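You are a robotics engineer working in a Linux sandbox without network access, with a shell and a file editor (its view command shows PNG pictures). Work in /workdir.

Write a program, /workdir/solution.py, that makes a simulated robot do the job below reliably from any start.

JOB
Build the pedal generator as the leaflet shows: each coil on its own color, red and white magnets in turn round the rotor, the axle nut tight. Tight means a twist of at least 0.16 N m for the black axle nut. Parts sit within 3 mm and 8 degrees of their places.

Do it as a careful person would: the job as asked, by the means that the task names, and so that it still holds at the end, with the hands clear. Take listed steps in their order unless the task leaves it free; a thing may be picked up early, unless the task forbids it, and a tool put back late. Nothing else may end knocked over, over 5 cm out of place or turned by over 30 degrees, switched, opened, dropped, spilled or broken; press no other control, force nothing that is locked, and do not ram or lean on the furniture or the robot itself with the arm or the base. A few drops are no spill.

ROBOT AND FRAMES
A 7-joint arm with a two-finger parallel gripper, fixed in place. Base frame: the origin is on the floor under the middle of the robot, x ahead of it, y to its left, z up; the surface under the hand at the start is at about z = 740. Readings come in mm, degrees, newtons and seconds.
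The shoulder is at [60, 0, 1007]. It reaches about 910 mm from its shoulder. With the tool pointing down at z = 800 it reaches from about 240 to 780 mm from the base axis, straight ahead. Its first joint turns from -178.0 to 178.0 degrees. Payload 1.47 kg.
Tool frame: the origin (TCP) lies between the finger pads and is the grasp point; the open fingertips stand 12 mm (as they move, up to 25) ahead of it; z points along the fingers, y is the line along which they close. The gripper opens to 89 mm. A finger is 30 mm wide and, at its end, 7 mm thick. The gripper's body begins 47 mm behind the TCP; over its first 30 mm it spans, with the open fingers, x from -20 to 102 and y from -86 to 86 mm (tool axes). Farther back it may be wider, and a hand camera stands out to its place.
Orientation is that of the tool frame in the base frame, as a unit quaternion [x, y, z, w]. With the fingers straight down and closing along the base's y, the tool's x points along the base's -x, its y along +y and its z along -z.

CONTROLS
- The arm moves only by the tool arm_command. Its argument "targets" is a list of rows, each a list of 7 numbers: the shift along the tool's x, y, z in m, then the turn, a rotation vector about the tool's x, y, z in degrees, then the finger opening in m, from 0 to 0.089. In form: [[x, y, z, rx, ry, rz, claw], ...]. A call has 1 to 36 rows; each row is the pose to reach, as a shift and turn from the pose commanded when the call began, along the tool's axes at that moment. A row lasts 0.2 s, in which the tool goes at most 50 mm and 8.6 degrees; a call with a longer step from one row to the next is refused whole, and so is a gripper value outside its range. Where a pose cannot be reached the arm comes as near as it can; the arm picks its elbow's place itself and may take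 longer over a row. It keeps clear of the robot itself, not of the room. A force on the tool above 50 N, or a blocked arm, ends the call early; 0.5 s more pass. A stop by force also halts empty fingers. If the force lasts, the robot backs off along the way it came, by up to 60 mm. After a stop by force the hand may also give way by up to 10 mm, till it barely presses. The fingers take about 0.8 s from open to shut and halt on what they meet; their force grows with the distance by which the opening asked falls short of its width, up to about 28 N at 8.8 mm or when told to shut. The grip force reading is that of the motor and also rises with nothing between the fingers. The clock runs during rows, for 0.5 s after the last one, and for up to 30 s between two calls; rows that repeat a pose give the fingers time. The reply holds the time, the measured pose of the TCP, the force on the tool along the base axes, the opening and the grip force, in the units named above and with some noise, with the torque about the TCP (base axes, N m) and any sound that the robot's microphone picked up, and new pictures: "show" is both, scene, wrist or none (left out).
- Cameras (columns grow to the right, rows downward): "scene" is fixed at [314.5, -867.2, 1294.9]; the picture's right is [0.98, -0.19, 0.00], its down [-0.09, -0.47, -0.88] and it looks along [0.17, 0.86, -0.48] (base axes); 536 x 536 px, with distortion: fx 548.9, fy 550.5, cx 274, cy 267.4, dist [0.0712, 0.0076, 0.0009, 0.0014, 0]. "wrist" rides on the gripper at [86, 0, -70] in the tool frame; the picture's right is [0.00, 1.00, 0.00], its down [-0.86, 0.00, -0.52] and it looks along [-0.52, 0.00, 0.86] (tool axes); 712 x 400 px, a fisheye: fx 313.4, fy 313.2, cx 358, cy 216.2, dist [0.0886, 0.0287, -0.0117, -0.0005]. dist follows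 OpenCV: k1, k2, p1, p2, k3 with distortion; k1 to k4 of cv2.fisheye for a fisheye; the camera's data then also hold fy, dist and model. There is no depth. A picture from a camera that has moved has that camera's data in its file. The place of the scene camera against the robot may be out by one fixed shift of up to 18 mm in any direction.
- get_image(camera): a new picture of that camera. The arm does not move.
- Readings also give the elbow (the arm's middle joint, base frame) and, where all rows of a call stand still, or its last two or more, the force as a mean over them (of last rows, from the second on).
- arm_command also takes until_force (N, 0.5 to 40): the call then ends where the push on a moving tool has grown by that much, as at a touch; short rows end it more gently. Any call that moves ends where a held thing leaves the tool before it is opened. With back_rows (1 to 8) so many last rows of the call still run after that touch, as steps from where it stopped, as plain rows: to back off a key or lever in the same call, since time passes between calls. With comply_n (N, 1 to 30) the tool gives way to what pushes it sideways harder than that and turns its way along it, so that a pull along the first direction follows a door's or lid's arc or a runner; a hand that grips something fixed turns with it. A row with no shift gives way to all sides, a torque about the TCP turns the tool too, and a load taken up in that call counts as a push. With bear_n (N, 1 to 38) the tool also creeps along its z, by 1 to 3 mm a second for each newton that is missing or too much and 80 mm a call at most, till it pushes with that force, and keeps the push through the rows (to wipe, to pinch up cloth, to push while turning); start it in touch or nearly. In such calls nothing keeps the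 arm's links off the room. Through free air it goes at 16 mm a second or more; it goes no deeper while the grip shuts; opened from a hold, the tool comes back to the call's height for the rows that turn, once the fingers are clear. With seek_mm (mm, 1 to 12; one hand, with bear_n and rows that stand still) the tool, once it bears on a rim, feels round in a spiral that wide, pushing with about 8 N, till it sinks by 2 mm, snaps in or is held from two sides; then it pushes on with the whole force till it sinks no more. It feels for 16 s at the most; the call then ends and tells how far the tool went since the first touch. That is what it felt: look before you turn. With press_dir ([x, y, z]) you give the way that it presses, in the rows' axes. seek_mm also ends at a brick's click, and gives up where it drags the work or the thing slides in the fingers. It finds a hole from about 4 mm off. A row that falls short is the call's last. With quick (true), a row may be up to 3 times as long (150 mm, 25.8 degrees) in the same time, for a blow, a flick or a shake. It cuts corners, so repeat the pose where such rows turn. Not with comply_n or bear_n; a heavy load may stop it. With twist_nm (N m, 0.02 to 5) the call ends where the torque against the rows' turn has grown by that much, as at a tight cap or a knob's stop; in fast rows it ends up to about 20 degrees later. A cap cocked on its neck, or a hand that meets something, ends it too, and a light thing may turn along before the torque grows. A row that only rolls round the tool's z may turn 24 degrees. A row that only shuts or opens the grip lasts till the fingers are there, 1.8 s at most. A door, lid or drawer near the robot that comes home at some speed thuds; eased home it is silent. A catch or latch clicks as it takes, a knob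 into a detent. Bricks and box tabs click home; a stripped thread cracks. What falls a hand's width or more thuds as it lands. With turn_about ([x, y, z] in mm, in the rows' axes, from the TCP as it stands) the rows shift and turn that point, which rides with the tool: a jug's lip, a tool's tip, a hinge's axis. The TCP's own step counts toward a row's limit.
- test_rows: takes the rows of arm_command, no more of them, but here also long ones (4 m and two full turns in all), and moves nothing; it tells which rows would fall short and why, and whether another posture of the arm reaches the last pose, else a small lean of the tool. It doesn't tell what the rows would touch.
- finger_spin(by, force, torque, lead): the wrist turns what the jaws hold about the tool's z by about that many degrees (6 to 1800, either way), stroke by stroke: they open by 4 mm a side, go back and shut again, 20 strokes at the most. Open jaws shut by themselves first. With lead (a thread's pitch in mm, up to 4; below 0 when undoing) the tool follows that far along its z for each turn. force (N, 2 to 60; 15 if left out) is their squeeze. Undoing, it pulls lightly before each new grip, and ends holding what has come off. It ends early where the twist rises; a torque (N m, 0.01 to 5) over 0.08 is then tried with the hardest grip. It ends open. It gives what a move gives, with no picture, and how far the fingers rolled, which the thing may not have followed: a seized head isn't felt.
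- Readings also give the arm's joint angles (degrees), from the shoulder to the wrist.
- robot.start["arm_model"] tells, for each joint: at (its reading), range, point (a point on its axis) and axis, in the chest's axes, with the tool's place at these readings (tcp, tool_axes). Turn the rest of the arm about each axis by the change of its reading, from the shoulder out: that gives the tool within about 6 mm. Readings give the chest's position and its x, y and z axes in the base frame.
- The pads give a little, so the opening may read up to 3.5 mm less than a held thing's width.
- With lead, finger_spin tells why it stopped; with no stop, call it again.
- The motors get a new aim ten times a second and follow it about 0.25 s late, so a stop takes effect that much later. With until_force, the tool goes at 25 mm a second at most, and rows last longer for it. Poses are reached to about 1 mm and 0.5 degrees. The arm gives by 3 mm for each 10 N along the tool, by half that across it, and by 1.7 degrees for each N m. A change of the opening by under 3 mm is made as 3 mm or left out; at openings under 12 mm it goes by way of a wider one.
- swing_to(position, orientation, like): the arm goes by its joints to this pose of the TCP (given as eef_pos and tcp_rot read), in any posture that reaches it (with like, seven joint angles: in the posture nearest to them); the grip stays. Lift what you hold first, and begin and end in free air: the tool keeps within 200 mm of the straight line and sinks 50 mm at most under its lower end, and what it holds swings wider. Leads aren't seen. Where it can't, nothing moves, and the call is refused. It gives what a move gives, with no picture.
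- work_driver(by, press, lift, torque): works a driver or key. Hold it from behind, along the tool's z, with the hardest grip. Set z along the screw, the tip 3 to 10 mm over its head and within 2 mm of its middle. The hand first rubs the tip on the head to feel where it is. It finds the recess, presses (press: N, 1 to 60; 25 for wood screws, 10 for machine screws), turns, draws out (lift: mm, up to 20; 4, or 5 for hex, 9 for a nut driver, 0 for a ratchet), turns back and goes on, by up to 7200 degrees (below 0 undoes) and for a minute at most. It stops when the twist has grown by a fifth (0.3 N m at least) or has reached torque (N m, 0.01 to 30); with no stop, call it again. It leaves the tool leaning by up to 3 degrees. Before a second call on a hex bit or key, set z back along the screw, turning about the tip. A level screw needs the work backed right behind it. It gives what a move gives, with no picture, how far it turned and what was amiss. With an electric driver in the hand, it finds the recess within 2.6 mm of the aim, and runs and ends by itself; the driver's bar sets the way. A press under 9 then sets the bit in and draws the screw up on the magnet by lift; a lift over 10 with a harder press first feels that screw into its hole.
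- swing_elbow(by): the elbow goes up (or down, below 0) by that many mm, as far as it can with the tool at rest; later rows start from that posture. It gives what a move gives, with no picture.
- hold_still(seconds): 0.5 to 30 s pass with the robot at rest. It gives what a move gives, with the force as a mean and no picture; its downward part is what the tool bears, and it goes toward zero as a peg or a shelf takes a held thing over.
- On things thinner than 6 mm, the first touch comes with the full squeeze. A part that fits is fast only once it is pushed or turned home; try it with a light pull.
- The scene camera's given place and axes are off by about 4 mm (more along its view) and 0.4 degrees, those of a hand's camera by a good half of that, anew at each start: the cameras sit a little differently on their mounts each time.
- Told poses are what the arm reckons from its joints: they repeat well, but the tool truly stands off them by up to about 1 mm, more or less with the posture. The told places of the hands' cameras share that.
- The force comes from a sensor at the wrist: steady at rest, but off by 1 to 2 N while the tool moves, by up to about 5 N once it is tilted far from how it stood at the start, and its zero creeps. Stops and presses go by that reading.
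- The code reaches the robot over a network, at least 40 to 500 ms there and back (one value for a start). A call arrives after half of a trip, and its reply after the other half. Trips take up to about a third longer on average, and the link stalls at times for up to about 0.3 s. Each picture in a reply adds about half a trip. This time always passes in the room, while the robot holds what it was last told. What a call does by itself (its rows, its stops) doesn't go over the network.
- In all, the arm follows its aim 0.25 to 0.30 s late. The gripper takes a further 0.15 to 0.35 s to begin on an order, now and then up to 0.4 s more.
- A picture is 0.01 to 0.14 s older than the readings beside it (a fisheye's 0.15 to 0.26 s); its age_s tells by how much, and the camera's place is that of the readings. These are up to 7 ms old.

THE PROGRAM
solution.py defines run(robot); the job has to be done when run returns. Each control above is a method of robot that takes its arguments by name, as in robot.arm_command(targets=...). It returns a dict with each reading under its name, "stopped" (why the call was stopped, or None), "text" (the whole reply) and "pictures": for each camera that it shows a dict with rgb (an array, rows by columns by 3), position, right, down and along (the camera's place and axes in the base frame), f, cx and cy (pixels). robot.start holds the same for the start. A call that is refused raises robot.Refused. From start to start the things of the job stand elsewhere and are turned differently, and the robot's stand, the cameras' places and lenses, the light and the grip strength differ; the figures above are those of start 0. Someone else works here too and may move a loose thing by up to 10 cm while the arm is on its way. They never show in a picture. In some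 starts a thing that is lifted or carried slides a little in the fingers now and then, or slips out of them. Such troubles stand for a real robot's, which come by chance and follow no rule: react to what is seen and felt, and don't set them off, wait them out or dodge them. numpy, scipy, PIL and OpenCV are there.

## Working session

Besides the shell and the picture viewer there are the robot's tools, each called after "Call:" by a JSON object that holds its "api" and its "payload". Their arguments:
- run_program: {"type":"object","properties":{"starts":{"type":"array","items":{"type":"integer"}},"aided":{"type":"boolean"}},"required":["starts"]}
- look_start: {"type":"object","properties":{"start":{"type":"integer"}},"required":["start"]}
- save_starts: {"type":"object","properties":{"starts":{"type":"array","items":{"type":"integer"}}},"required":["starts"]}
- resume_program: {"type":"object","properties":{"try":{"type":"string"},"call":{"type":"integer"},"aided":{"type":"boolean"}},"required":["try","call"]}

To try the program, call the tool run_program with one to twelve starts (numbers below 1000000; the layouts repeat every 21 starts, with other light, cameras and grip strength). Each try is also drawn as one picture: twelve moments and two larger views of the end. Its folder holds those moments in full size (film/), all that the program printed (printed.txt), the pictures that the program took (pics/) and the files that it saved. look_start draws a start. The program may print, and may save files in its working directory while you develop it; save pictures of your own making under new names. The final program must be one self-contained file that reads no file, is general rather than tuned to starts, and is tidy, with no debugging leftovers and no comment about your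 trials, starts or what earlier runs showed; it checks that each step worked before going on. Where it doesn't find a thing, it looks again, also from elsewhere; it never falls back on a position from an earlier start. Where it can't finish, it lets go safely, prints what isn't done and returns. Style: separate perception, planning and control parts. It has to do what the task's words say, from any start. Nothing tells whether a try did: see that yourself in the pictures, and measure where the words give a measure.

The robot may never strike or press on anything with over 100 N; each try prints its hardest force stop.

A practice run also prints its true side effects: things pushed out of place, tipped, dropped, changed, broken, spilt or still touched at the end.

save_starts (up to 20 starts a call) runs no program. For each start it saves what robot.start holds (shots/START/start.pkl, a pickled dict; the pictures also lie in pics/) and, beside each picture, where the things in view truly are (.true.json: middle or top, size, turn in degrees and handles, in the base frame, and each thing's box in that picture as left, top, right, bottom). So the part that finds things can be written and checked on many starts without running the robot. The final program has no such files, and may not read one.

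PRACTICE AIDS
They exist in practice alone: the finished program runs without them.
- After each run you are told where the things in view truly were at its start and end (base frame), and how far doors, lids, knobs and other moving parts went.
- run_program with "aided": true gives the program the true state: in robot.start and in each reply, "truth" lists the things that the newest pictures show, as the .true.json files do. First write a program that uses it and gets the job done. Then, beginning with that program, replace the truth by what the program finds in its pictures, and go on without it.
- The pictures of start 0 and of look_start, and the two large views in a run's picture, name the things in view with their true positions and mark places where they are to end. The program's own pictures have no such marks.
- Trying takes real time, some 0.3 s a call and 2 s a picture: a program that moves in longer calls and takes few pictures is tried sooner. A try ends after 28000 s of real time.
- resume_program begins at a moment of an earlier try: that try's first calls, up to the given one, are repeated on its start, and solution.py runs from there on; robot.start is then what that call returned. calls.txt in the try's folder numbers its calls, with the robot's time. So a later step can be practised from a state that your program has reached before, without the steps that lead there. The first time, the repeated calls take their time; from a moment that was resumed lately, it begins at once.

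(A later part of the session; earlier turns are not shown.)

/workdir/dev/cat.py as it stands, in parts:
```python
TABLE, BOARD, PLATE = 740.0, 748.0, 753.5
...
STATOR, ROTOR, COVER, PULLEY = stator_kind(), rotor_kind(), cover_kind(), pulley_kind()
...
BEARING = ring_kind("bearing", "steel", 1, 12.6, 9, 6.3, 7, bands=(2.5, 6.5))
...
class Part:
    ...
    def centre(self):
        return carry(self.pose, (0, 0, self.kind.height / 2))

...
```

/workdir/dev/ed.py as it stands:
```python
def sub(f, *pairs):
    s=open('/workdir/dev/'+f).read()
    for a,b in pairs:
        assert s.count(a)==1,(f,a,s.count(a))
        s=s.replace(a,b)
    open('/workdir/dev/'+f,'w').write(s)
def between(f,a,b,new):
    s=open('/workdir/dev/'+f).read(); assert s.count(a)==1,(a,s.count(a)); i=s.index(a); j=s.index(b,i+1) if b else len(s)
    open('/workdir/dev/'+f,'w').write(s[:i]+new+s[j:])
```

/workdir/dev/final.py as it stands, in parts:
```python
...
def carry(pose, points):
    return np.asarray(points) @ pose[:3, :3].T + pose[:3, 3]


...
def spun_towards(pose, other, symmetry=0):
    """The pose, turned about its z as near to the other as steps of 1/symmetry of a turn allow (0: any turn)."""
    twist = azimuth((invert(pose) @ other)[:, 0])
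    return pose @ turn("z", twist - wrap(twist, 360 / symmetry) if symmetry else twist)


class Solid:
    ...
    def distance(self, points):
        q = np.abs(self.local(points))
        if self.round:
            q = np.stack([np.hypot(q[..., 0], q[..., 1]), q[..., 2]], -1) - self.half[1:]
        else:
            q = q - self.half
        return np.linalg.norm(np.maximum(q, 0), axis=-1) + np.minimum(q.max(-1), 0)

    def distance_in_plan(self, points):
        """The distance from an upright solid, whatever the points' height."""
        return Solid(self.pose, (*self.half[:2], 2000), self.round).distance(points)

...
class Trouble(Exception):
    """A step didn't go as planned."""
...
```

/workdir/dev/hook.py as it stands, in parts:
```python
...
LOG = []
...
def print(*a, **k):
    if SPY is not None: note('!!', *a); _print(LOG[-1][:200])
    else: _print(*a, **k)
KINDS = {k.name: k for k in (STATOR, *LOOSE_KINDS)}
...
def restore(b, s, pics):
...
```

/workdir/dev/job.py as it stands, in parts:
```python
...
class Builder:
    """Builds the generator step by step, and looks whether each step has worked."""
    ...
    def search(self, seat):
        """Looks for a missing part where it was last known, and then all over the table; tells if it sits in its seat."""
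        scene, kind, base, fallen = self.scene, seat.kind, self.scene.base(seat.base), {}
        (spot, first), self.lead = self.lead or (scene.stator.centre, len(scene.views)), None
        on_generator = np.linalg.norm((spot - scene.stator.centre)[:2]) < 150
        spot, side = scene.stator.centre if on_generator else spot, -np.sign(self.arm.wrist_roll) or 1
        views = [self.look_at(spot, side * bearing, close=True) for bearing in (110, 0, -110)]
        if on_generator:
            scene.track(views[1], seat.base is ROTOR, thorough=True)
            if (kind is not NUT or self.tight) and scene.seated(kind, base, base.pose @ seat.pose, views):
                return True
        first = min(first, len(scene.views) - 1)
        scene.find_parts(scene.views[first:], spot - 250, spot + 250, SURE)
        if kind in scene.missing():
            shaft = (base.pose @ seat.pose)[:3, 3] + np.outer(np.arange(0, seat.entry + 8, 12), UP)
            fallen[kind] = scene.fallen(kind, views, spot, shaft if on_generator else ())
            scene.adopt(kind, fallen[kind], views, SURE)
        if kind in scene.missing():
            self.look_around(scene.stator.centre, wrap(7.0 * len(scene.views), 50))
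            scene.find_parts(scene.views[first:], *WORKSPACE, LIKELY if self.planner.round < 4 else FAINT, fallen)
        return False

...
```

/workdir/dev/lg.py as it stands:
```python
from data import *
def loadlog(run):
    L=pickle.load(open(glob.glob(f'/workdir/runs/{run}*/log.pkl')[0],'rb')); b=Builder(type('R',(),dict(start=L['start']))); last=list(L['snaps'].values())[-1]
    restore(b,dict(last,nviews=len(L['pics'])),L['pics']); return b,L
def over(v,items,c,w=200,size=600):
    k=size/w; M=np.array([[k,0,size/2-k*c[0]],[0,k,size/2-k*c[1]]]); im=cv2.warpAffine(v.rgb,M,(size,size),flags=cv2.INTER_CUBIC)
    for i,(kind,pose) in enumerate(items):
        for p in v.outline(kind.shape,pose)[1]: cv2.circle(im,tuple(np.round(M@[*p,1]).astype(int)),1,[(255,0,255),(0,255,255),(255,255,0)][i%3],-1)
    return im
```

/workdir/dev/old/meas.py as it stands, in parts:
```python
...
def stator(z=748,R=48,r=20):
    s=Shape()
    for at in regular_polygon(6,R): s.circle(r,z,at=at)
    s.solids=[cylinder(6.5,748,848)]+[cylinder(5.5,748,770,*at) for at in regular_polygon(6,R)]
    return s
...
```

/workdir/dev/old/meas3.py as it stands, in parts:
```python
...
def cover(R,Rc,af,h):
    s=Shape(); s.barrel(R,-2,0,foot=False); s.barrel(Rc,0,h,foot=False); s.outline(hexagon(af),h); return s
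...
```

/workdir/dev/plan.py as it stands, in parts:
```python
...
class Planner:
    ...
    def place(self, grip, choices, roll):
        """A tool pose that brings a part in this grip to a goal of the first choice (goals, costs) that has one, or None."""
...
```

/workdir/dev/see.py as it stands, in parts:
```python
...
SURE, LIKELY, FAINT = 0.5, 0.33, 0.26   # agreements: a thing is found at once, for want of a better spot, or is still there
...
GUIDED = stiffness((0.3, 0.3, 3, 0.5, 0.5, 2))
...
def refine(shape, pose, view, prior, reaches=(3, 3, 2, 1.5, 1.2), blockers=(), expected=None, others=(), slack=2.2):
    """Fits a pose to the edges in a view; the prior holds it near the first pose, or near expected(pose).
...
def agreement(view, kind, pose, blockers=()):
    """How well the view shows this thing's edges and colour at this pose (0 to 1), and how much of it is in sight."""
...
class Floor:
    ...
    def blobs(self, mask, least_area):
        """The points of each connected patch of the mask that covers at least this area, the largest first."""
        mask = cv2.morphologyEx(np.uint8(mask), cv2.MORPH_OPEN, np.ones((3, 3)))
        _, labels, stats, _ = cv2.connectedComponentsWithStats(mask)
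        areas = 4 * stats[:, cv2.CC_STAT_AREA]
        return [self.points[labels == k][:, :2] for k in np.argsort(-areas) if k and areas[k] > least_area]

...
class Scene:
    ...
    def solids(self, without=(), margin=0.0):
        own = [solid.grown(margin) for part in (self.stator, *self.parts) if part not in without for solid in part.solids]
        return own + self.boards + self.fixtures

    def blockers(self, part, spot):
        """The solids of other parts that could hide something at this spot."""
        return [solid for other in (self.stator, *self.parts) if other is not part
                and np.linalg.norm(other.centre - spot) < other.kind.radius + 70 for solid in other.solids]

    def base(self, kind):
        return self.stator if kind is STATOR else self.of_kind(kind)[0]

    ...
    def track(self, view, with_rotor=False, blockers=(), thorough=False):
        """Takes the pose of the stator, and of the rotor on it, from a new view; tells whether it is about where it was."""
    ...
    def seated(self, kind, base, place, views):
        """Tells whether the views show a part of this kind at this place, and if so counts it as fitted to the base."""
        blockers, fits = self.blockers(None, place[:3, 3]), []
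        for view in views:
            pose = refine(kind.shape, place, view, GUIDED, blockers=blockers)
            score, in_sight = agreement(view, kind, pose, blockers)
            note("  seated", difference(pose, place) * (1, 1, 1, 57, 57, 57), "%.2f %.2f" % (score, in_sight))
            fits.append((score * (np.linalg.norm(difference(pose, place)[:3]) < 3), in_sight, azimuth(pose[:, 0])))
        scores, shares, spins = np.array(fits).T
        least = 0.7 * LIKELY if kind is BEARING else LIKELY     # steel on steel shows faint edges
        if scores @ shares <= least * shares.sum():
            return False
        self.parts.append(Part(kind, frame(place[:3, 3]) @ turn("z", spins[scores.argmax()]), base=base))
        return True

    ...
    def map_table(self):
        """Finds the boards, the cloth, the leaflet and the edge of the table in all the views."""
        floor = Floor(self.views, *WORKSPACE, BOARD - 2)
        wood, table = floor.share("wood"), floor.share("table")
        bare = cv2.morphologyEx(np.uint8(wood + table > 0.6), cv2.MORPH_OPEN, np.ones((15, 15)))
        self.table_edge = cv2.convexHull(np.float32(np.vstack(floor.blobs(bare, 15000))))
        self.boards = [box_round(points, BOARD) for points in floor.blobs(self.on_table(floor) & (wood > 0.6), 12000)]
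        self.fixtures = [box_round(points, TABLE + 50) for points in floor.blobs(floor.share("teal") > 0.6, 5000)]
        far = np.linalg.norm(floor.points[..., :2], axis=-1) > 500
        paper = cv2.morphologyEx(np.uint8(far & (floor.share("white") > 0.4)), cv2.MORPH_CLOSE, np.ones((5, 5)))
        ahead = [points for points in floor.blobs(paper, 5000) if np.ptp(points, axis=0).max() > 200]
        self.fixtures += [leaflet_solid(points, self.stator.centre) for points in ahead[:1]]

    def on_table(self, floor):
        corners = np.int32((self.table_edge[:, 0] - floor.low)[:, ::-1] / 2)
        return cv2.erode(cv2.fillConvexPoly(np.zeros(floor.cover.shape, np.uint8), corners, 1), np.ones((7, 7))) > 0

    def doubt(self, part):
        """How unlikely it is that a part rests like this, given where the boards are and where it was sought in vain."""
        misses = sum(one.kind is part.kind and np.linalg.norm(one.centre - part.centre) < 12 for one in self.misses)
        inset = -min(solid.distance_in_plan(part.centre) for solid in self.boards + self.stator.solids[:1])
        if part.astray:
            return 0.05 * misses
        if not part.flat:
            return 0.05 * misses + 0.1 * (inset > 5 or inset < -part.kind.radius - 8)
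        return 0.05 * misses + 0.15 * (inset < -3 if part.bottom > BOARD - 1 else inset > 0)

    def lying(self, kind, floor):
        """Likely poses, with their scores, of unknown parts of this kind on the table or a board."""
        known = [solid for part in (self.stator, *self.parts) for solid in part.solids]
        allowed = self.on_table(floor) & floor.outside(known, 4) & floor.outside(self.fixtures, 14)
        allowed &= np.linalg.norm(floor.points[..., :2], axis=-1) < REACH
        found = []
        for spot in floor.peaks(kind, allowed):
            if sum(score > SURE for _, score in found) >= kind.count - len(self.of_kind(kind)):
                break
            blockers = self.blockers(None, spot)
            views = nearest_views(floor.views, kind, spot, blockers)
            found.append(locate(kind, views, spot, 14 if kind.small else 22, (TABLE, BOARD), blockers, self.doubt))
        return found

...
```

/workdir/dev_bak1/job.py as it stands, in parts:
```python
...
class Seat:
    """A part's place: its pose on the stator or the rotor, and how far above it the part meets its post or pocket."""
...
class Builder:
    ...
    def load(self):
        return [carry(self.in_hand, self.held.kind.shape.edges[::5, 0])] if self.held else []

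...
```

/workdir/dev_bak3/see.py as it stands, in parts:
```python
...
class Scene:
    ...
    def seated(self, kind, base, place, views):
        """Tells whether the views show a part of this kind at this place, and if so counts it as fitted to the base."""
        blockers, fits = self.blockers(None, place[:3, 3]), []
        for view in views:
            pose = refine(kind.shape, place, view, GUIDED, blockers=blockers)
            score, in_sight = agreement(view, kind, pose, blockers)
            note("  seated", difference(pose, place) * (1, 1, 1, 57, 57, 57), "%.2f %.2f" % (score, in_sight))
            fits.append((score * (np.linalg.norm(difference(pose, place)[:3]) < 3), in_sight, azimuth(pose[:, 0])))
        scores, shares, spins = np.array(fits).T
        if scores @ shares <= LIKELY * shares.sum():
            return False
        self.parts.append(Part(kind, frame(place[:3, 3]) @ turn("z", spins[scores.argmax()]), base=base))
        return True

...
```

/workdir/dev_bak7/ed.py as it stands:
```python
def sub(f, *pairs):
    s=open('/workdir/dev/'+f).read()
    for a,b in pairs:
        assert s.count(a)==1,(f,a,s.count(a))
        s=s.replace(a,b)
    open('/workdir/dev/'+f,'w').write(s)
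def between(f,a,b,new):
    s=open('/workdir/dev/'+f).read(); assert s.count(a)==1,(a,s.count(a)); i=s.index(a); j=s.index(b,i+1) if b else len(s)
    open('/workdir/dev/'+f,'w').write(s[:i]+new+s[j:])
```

View /workdir/dev/three.png

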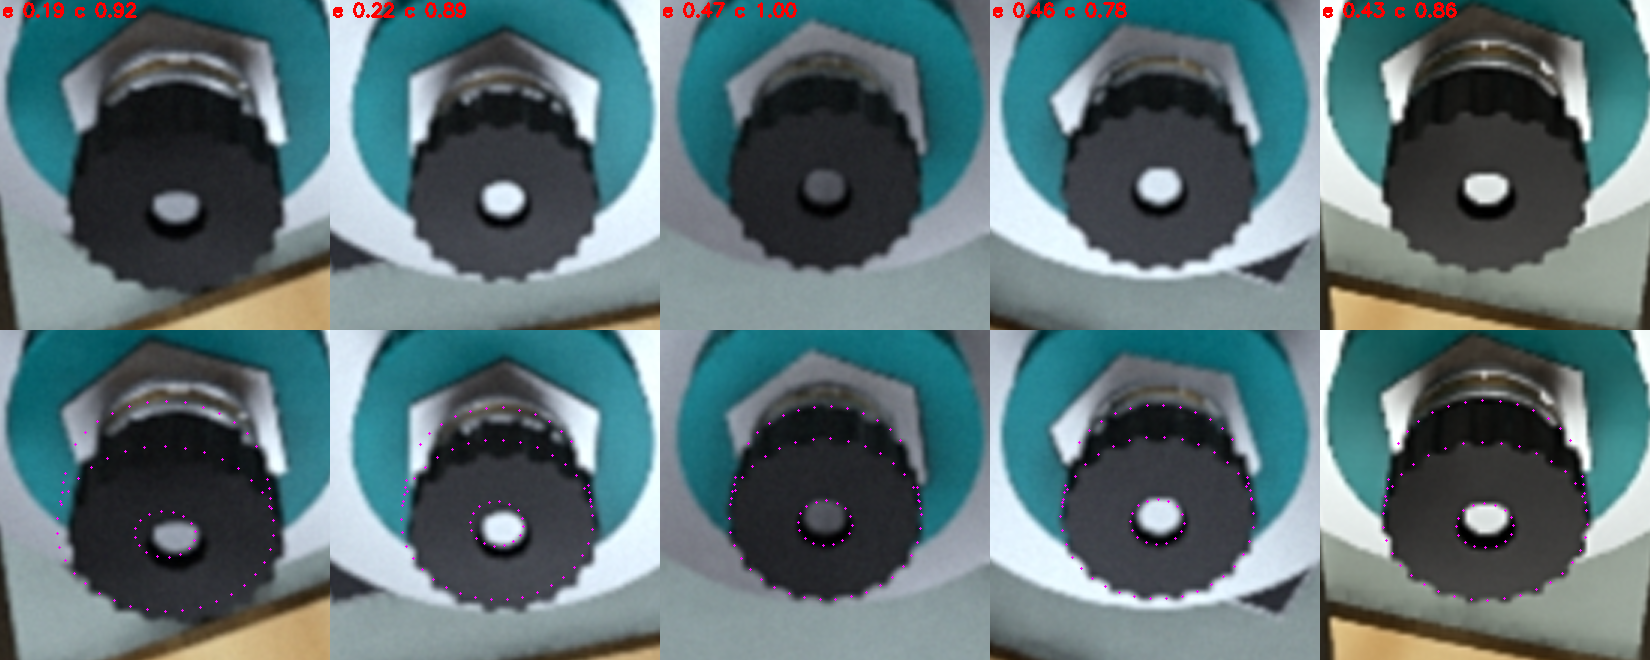

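```bash
cd /workdir/dev; cp see.py /tmp/see_before.py; python3 - <<'E'
from ed import *
sub('see.py',
('''        blockers, fits = self.blockers(None, place[:3, 3]), []
        for view in views:
            pose = refine(kind.shape, place, view, GUIDED, blockers=blockers)
''','''        blockers, fits = self.blockers(None, place[:3, 3]), []
        astray = (place[2, 3] - base.pose[2, 3]) / 30       # pixels; the higher above the base, the less sure the place
        for view in views:
            pose = refine(kind.shape, place, view, GUIDED, (3 + astray, 3 + astray / 2, 2 + astray / 3, 1.5, 1.2), blockers)
'''.replace('astray','unsure')),
('''        least = 0.7 * LIKELY if kind is BEARING else LIKELY     # steel on steel shows faint edges
        if scores @ shares <= least * shares.sum():
''','''        if scores @ shares <= LIKELY * shares.sum():
'''),
('''    def on_table(self, floor):
        corners = np.int32((self.table_edge[:, 0] - floor.low)[:, ::-1] / 2)
        return cv2.erode(cv2.fillConvexPoly(np.zeros(floor.cover.shape, np.uint8), corners, 1), np.ones((7, 7))) > 0
''','''    def on_table(self, floor, margin):
        corners = np.int32((self.table_edge[:, 0] - floor.low)[:, ::-1] / 2)
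        return cv2.erode(cv2.fillConvexPoly(np.zeros(floor.cover.shape, np.uint8), corners, 1), np.ones((margin + 1,) * 2)) > 0
'''),
("floor.blobs(self.on_table(floor) & (wood","floor.blobs(self.on_table(floor, 6) & (wood"),
("allowed = self.on_table(floor) & floor","allowed = self.on_table(floor, 20) & floor"))
between('see.py','    def doubt(self, part):','    def lying(','''    def doubt(self, part):
        """How unlikely it is that a part rests like this, given the boards, the stator's plate and where it was sought in vain."""
        plate = self.stator.solids[0]
        misses = sum(one.kind is part.kind and np.linalg.norm(one.centre - part.centre) < 12 for one in self.misses)
        sunk = -plate.distance(carry(part.pose, part.kind.shape.edges[:, 0])).min()
        inset = -min(solid.distance_in_plan(part.centre) for solid in (plate, *self.boards))
        doubt = 0.05 * misses + 0.1 * max(sunk - 3.5, 0)
        if part.astray:
            return doubt
        if not part.flat:
            return doubt + 0.1 * (inset > 5 or inset < -part.kind.radius - 8)
        return doubt + 0.15 * (inset < -3 if part.bottom > BOARD - 1 else inset > 0)

''')
sub('job.py',('''base.pose @ seat.pose, views):
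                return True
''','''base.pose @ seat.pose, views):
                return True
        if self.tight:
            raise Trouble("the tight nut isn't seen in its place")
'''))
E
cat > t49.py <<'E'
from lg import *
# seat checks old against new, and distances to the table's edge
for f in sys.argv[1:]:
    L=pickle.load(open(f'/workdir/runs/{f}/log.pkl','rb')); b=Builder(type('R',(),dict(start=L['start']))); out=''
    seats=[Seat(KINDS[k],KINDS[base],*rest) for k,base,*rest in (L['extra'])]
    if '0' in L['snaps']:
        restore(b,L['snaps']['0'],[]); out+=' edge %.0f'%min(cv2.pointPolygonTest(b.scene.table_edge,tuple(p.centre[:2]),True) for p in b.scene.parts)
    for j in (0,6,7,8,15,16,17,18,19):
        if str(j) not in L['snaps']: continue
        s=L['snaps'][str(j+1)]; restore(b,s,L['pics']); sc=b.scene; seat=seats[j]; part=sc.parts.pop(); assert part.kind is seat.kind
        hv=[k for k,name,*_ in L['hands'] if k<s['nviews']][-1]; n0=L['snaps'][str(j)]['nviews']; out+=' | '+seat.kind.name[:3]
        ks=[n0-1]*(j>=18 and n0>0)+([s['nviews']-1] if j<18 else list(range(hv+1,s['nviews']))[:4])
        for k in ks:
            v=sc.views[k]; sc.track(v,seat.base is ROTOR,part.solids*(k>=n0)); base=sc.base(seat.base); place=spun_towards(base.pose@seat.pose,part.pose,seat.symmetry); bl=sc.blockers(None,place[:3,3])
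            old=agreement(v,seat.kind,refine(seat.kind.shape,place,v,GUIDED,blockers=bl),bl)[0]
            if sc.seated(seat.kind,base,place,[v]): sc.parts.pop(); ok='+'
            else: ok='-'
            out+=' %s%.2f>%s%s'%('A' if k<n0 else '',old,LOG[-1].split()[-2],ok)
    print(f,out,flush=True)
E
python3 t49.py 047_start81 043_start45 043_start46 043_start63 043_start71 > /tmp/a.out 2>&1 & python3 t49.py 043_start72 043_start75 043_start78 043_start80 > /tmp/b.out 2>&1; wait; cat /tmp/a.out /tmp/b.out
```

```text
047_start81  | bea A0.00>0.00- 0.56>0.55+ | nut A0.11>0.11- 0.20>0.21- 0.24>0.25- 0.45>0.45+ 0.45>0.44+
043_start45  edge 120 | gre 0.58>0.58+ | sle 0.56>0.55+ | rot 0.58>0.59+ | red 0.60>0.60+ | whi 0.62>0.62+ | cov 0.44>0.44+ | pul 0.55>0.55+ | bea A0.15>0.15- 0.50>0.50+ | nut A0.09>0.10- 0.47>0.47+
043_start46  edge 166 | gre 0.63>0.63+ | sle 0.62>0.62+ | rot 0.70>0.70+ | red 0.61>0.59+ | whi 0.83>0.83+ | cov 0.54>0.54+ | pul 0.71>0.70+ | bea A0.11>0.11- 0.58>0.57+ | nut A0.14>0.14- 0.43>0.43+
043_start63  edge 116 | gre 0.64>0.63+ | sle 0.61>0.61+ | rot 0.72>0.71+ | red 0.65>0.65+ | whi 0.75>0.75+ | cov 0.52>0.52+ | pul 0.68>0.68+ | bea A0.09>0.10- 0.53>0.53+ | nut A0.09>0.09- 0.52>0.52+
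043_start71  edge 188 | yel 0.62>0.62+ | sle 0.58>0.58+ | rot 0.62>0.62+ | red 0.62>0.63+ | whi 0.72>0.72+ | cov 0.49>0.49+ | pul 0.64>0.64+ | bea A0.13>0.10- 0.45>0.45+ | nut A0.07>0.07- 0.48>0.48+
043_start72  edge 127 | gre 0.53>0.52+ | sle 0.56>0.56+ | rot 0.58>0.58+ | red 0.53>0.53+ | whi 0.57>0.57+ | cov 0.39>0.39+ | pul 0.57>0.57+ | bea A0.16>0.17- 0.39>0.40+ 0.48>0.49+ 0.34>0.35+ 0.45>0.43+ | nut A0.13>0.13- 0.47>0.47+
043_start75  edge 104 | gre 0.57>0.57+ | sle 0.55>0.55+ | rot 0.64>0.64+ | red 0.61>0.62+ | whi 0.68>0.68+ | cov 0.54>0.54+ | pul 0.61>0.61+ | bea A0.08>0.08- 0.55>0.56+ | nut A0.11>0.11- 0.17>0.36- 0.28>0.43- 0.47>0.46- 0.51>0.51-
043_start78  edge 133 | gre 0.59>0.59+ | sle 0.55>0.56+ | rot 0.67>0.67+ | red 0.61>0.61+ | whi 0.67>0.67+ | cov 0.45>0.45+ | pul 0.63>0.64+ | bea A0.14>0.13- 0.45>0.45+ | nut A0.11>0.11- 0.52>0.52+
043_start80  edge 138 | gre 0.63>0.63+ | sle 0.57>0.57+ | rot 0.66>0.66+ | red 0.61>0.61+ | whi 0.71>0.71+ | cov 0.48>0.48+ | pul 0.57>0.57+ | bea A0.14>0.14- 0.40>0.40+ | nut A0.09>0.11- 0.48>0.48+
```

```bash
cd /workdir; ls; ls dev; wc -l dev/{geo,shp,cat,vw,see,arm,plan,ctl,job}.py final_044.py; cat dev/t49.py; cat dev/fin.py; cat dev/mk.sh
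```

```text
dev
dev_bak1
dev_bak2
dev_bak3
dev_bak4
dev_bak5
dev_bak6
dev_bak7
final_042.py
final_044.py
pics
runs
shots
solution.py
start0
arm.py
b1.py
b81.pkl
brief.py
cal0.pkl
cam.py
cat.py
ctl.py
data.py
e3.py
ed.py
films.py
films0.png
films1.png
films2.png
fin.py
final.py
geo.py
hook.py
job.py
lg.py
mem.log
mk.sh
nuts.pkl
old
pics.py
plan.py
r1.py
r10.py
r11.py
r12.py
r13.py
r14.py
r15.py
r16.py
r17.py
r2.py
r3.py
r4.py
r5.py
r6.py
r7.py
r8.py
r9.py
s81.pkl
s81b.pkl
scene12.pkl
scene22.pkl
scene23.pkl
scene24.pkl
scene25.pkl
scene26.pkl
scene27.pkl
scene29.pkl
scene30.pkl
scene31.pkl
scene32.pkl
scene35.pkl
scene36.pkl
scene37.pkl
scene38.pkl
scene39.pkl
scene40.pkl
scene41.pkl
scene42.pkl
scene7.pkl
see.py
sheet.png
sheet.py
show.py
shp.py
t1.py
t10.py
t11.py
t12.py
t13.py
t14.py
t15.py
t16.py
t17.py
t18.py
t19.py
t2.py
t20.py
t21.py
t22.py
t23.py
t3.py
t30.py
t31.py
t32.py
t33.py
t34.py
t35.py
t4.py
t40.py
t41.py
t42.py
t43.py
t44.py
t45.py
t46.py
t47.py
t48.py
t49.py
t5.py
t6.py
t7.py
t8.py
t9.py
three.png
v1.py
v2.py
vw.py
   150 dev/geo.py
    66 dev/shp.py
   154 dev/cat.py
   143 dev/vw.py
   552 dev/see.py
    81 dev/arm.py
   317 dev/plan.py
    88 dev/ctl.py
   390 dev/job.py
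  1947 final_044.py
  3888 total
from lg import *
# seat checks old against new, and distances to the table's edge
for f in sys.argv[1:]:
    L=pickle.load(open(f'/workdir/runs/{f}/log.pkl','rb')); b=Builder(type('R',(),dict(start=L['start']))); out=''
    seats=[Seat(KINDS[k],KINDS[base],*rest) for k,base,*rest in (L['extra'])]
    if '0' in L['snaps']:
        restore(b,L['snaps']['0'],[]); out+=' edge %.0f'%min(cv2.pointPolygonTest(b.scene.table_edge,tuple(p.centre[:2]),True) for p in b.scene.parts)
    for j in (0,6,7,8,15,16,17,18,19):
        if str(j) not in L['snaps']: continue
        s=L['snaps'][str(j+1)]; restore(b,s,L['pics']); sc=b.scene; seat=seats[j]; part=sc.parts.pop(); assert part.kind is seat.kind
        hv=[k for k,name,*_ in L['hands'] if k<s['nviews']][-1]; n0=L['snaps'][str(j)]['nviews']; out+=' | '+seat.kind.name[:3]
        ks=[n0-1]*(j>=18 and n0>0)+([s['nviews']-1] if j<18 else list(range(hv+1,s['nviews']))[:4])
        for k in ks:
            v=sc.views[k]; sc.track(v,seat.base is ROTOR,part.solids*(k>=n0)); base=sc.base(seat.base); place=spun_towards(base.pose@seat.pose,part.pose,seat.symmetry); bl=sc.blockers(None,place[:3,3])
            old=agreement(v,seat.kind,refine(seat.kind.shape,place,v,GUIDED,blockers=bl),bl)[0]
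            if sc.seated(seat.kind,base,place,[v]): sc.parts.pop(); ok='+'
            else: ok='-'
            out+=' %s%.2f>%s%s'%('A' if k<n0 else '',old,LOG[-1].split()[-2],ok)
    print(f,out,flush=True)
import re
HEAD='''"""Builds the pedal generator: coils, sleeve, rotor, magnets, cover, pulley, bearing and axle nut, in the leaflet's order.

Perception fits edge models of the parts to pictures of the wrist camera. Planning chooses grips, spare spots and
routes that are clear and within reach. Control moves the arm, feels its way into the seats and checks each step.
Lengths are in mm and angles in degrees unless noted; poses are 4 x 4 matrices in the base frame.
"""
'''
def title(t): return '# ' + '=' * 118 + '\n# ' + t + '\n# ' + '=' * 118 + '\n\n'
def text(f): return ''.join(l for l in open(f'/workdir/dev/{f}.py') if not re.match(r'\s*\[?note\(', l)).strip() + '\n'
geo = text('geo'); imports, geo = geo.split('\nUP = ', 1)
out = HEAD + imports + '\n' + title('Geometry') + 'UP = ' + geo + '\n\n' + text('shp')
for t, files in (("The parts of the generator", ['cat']), ('Perception', ['vw', 'see']), ('Planning', ['arm', 'plan']), ('Control', ['ctl', 'job'])):
    out += '\n\n' + title(t) + '\n\n'.join(map(text, files))
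assert 'note(' not in out
open('/workdir/dev/final.py', 'w').write(out); exec(out); print(len(out.splitlines()), 'lines; longest', max(map(len, out.splitlines())))
#!/bin/bash
cd /workdir/dev; for f in geo shp cat vw see arm plan ctl job hook $1; do cat $f.py; echo; echo; done > ../solution.py; python3 -c "exec(open('/workdir/solution.py').read())"
```

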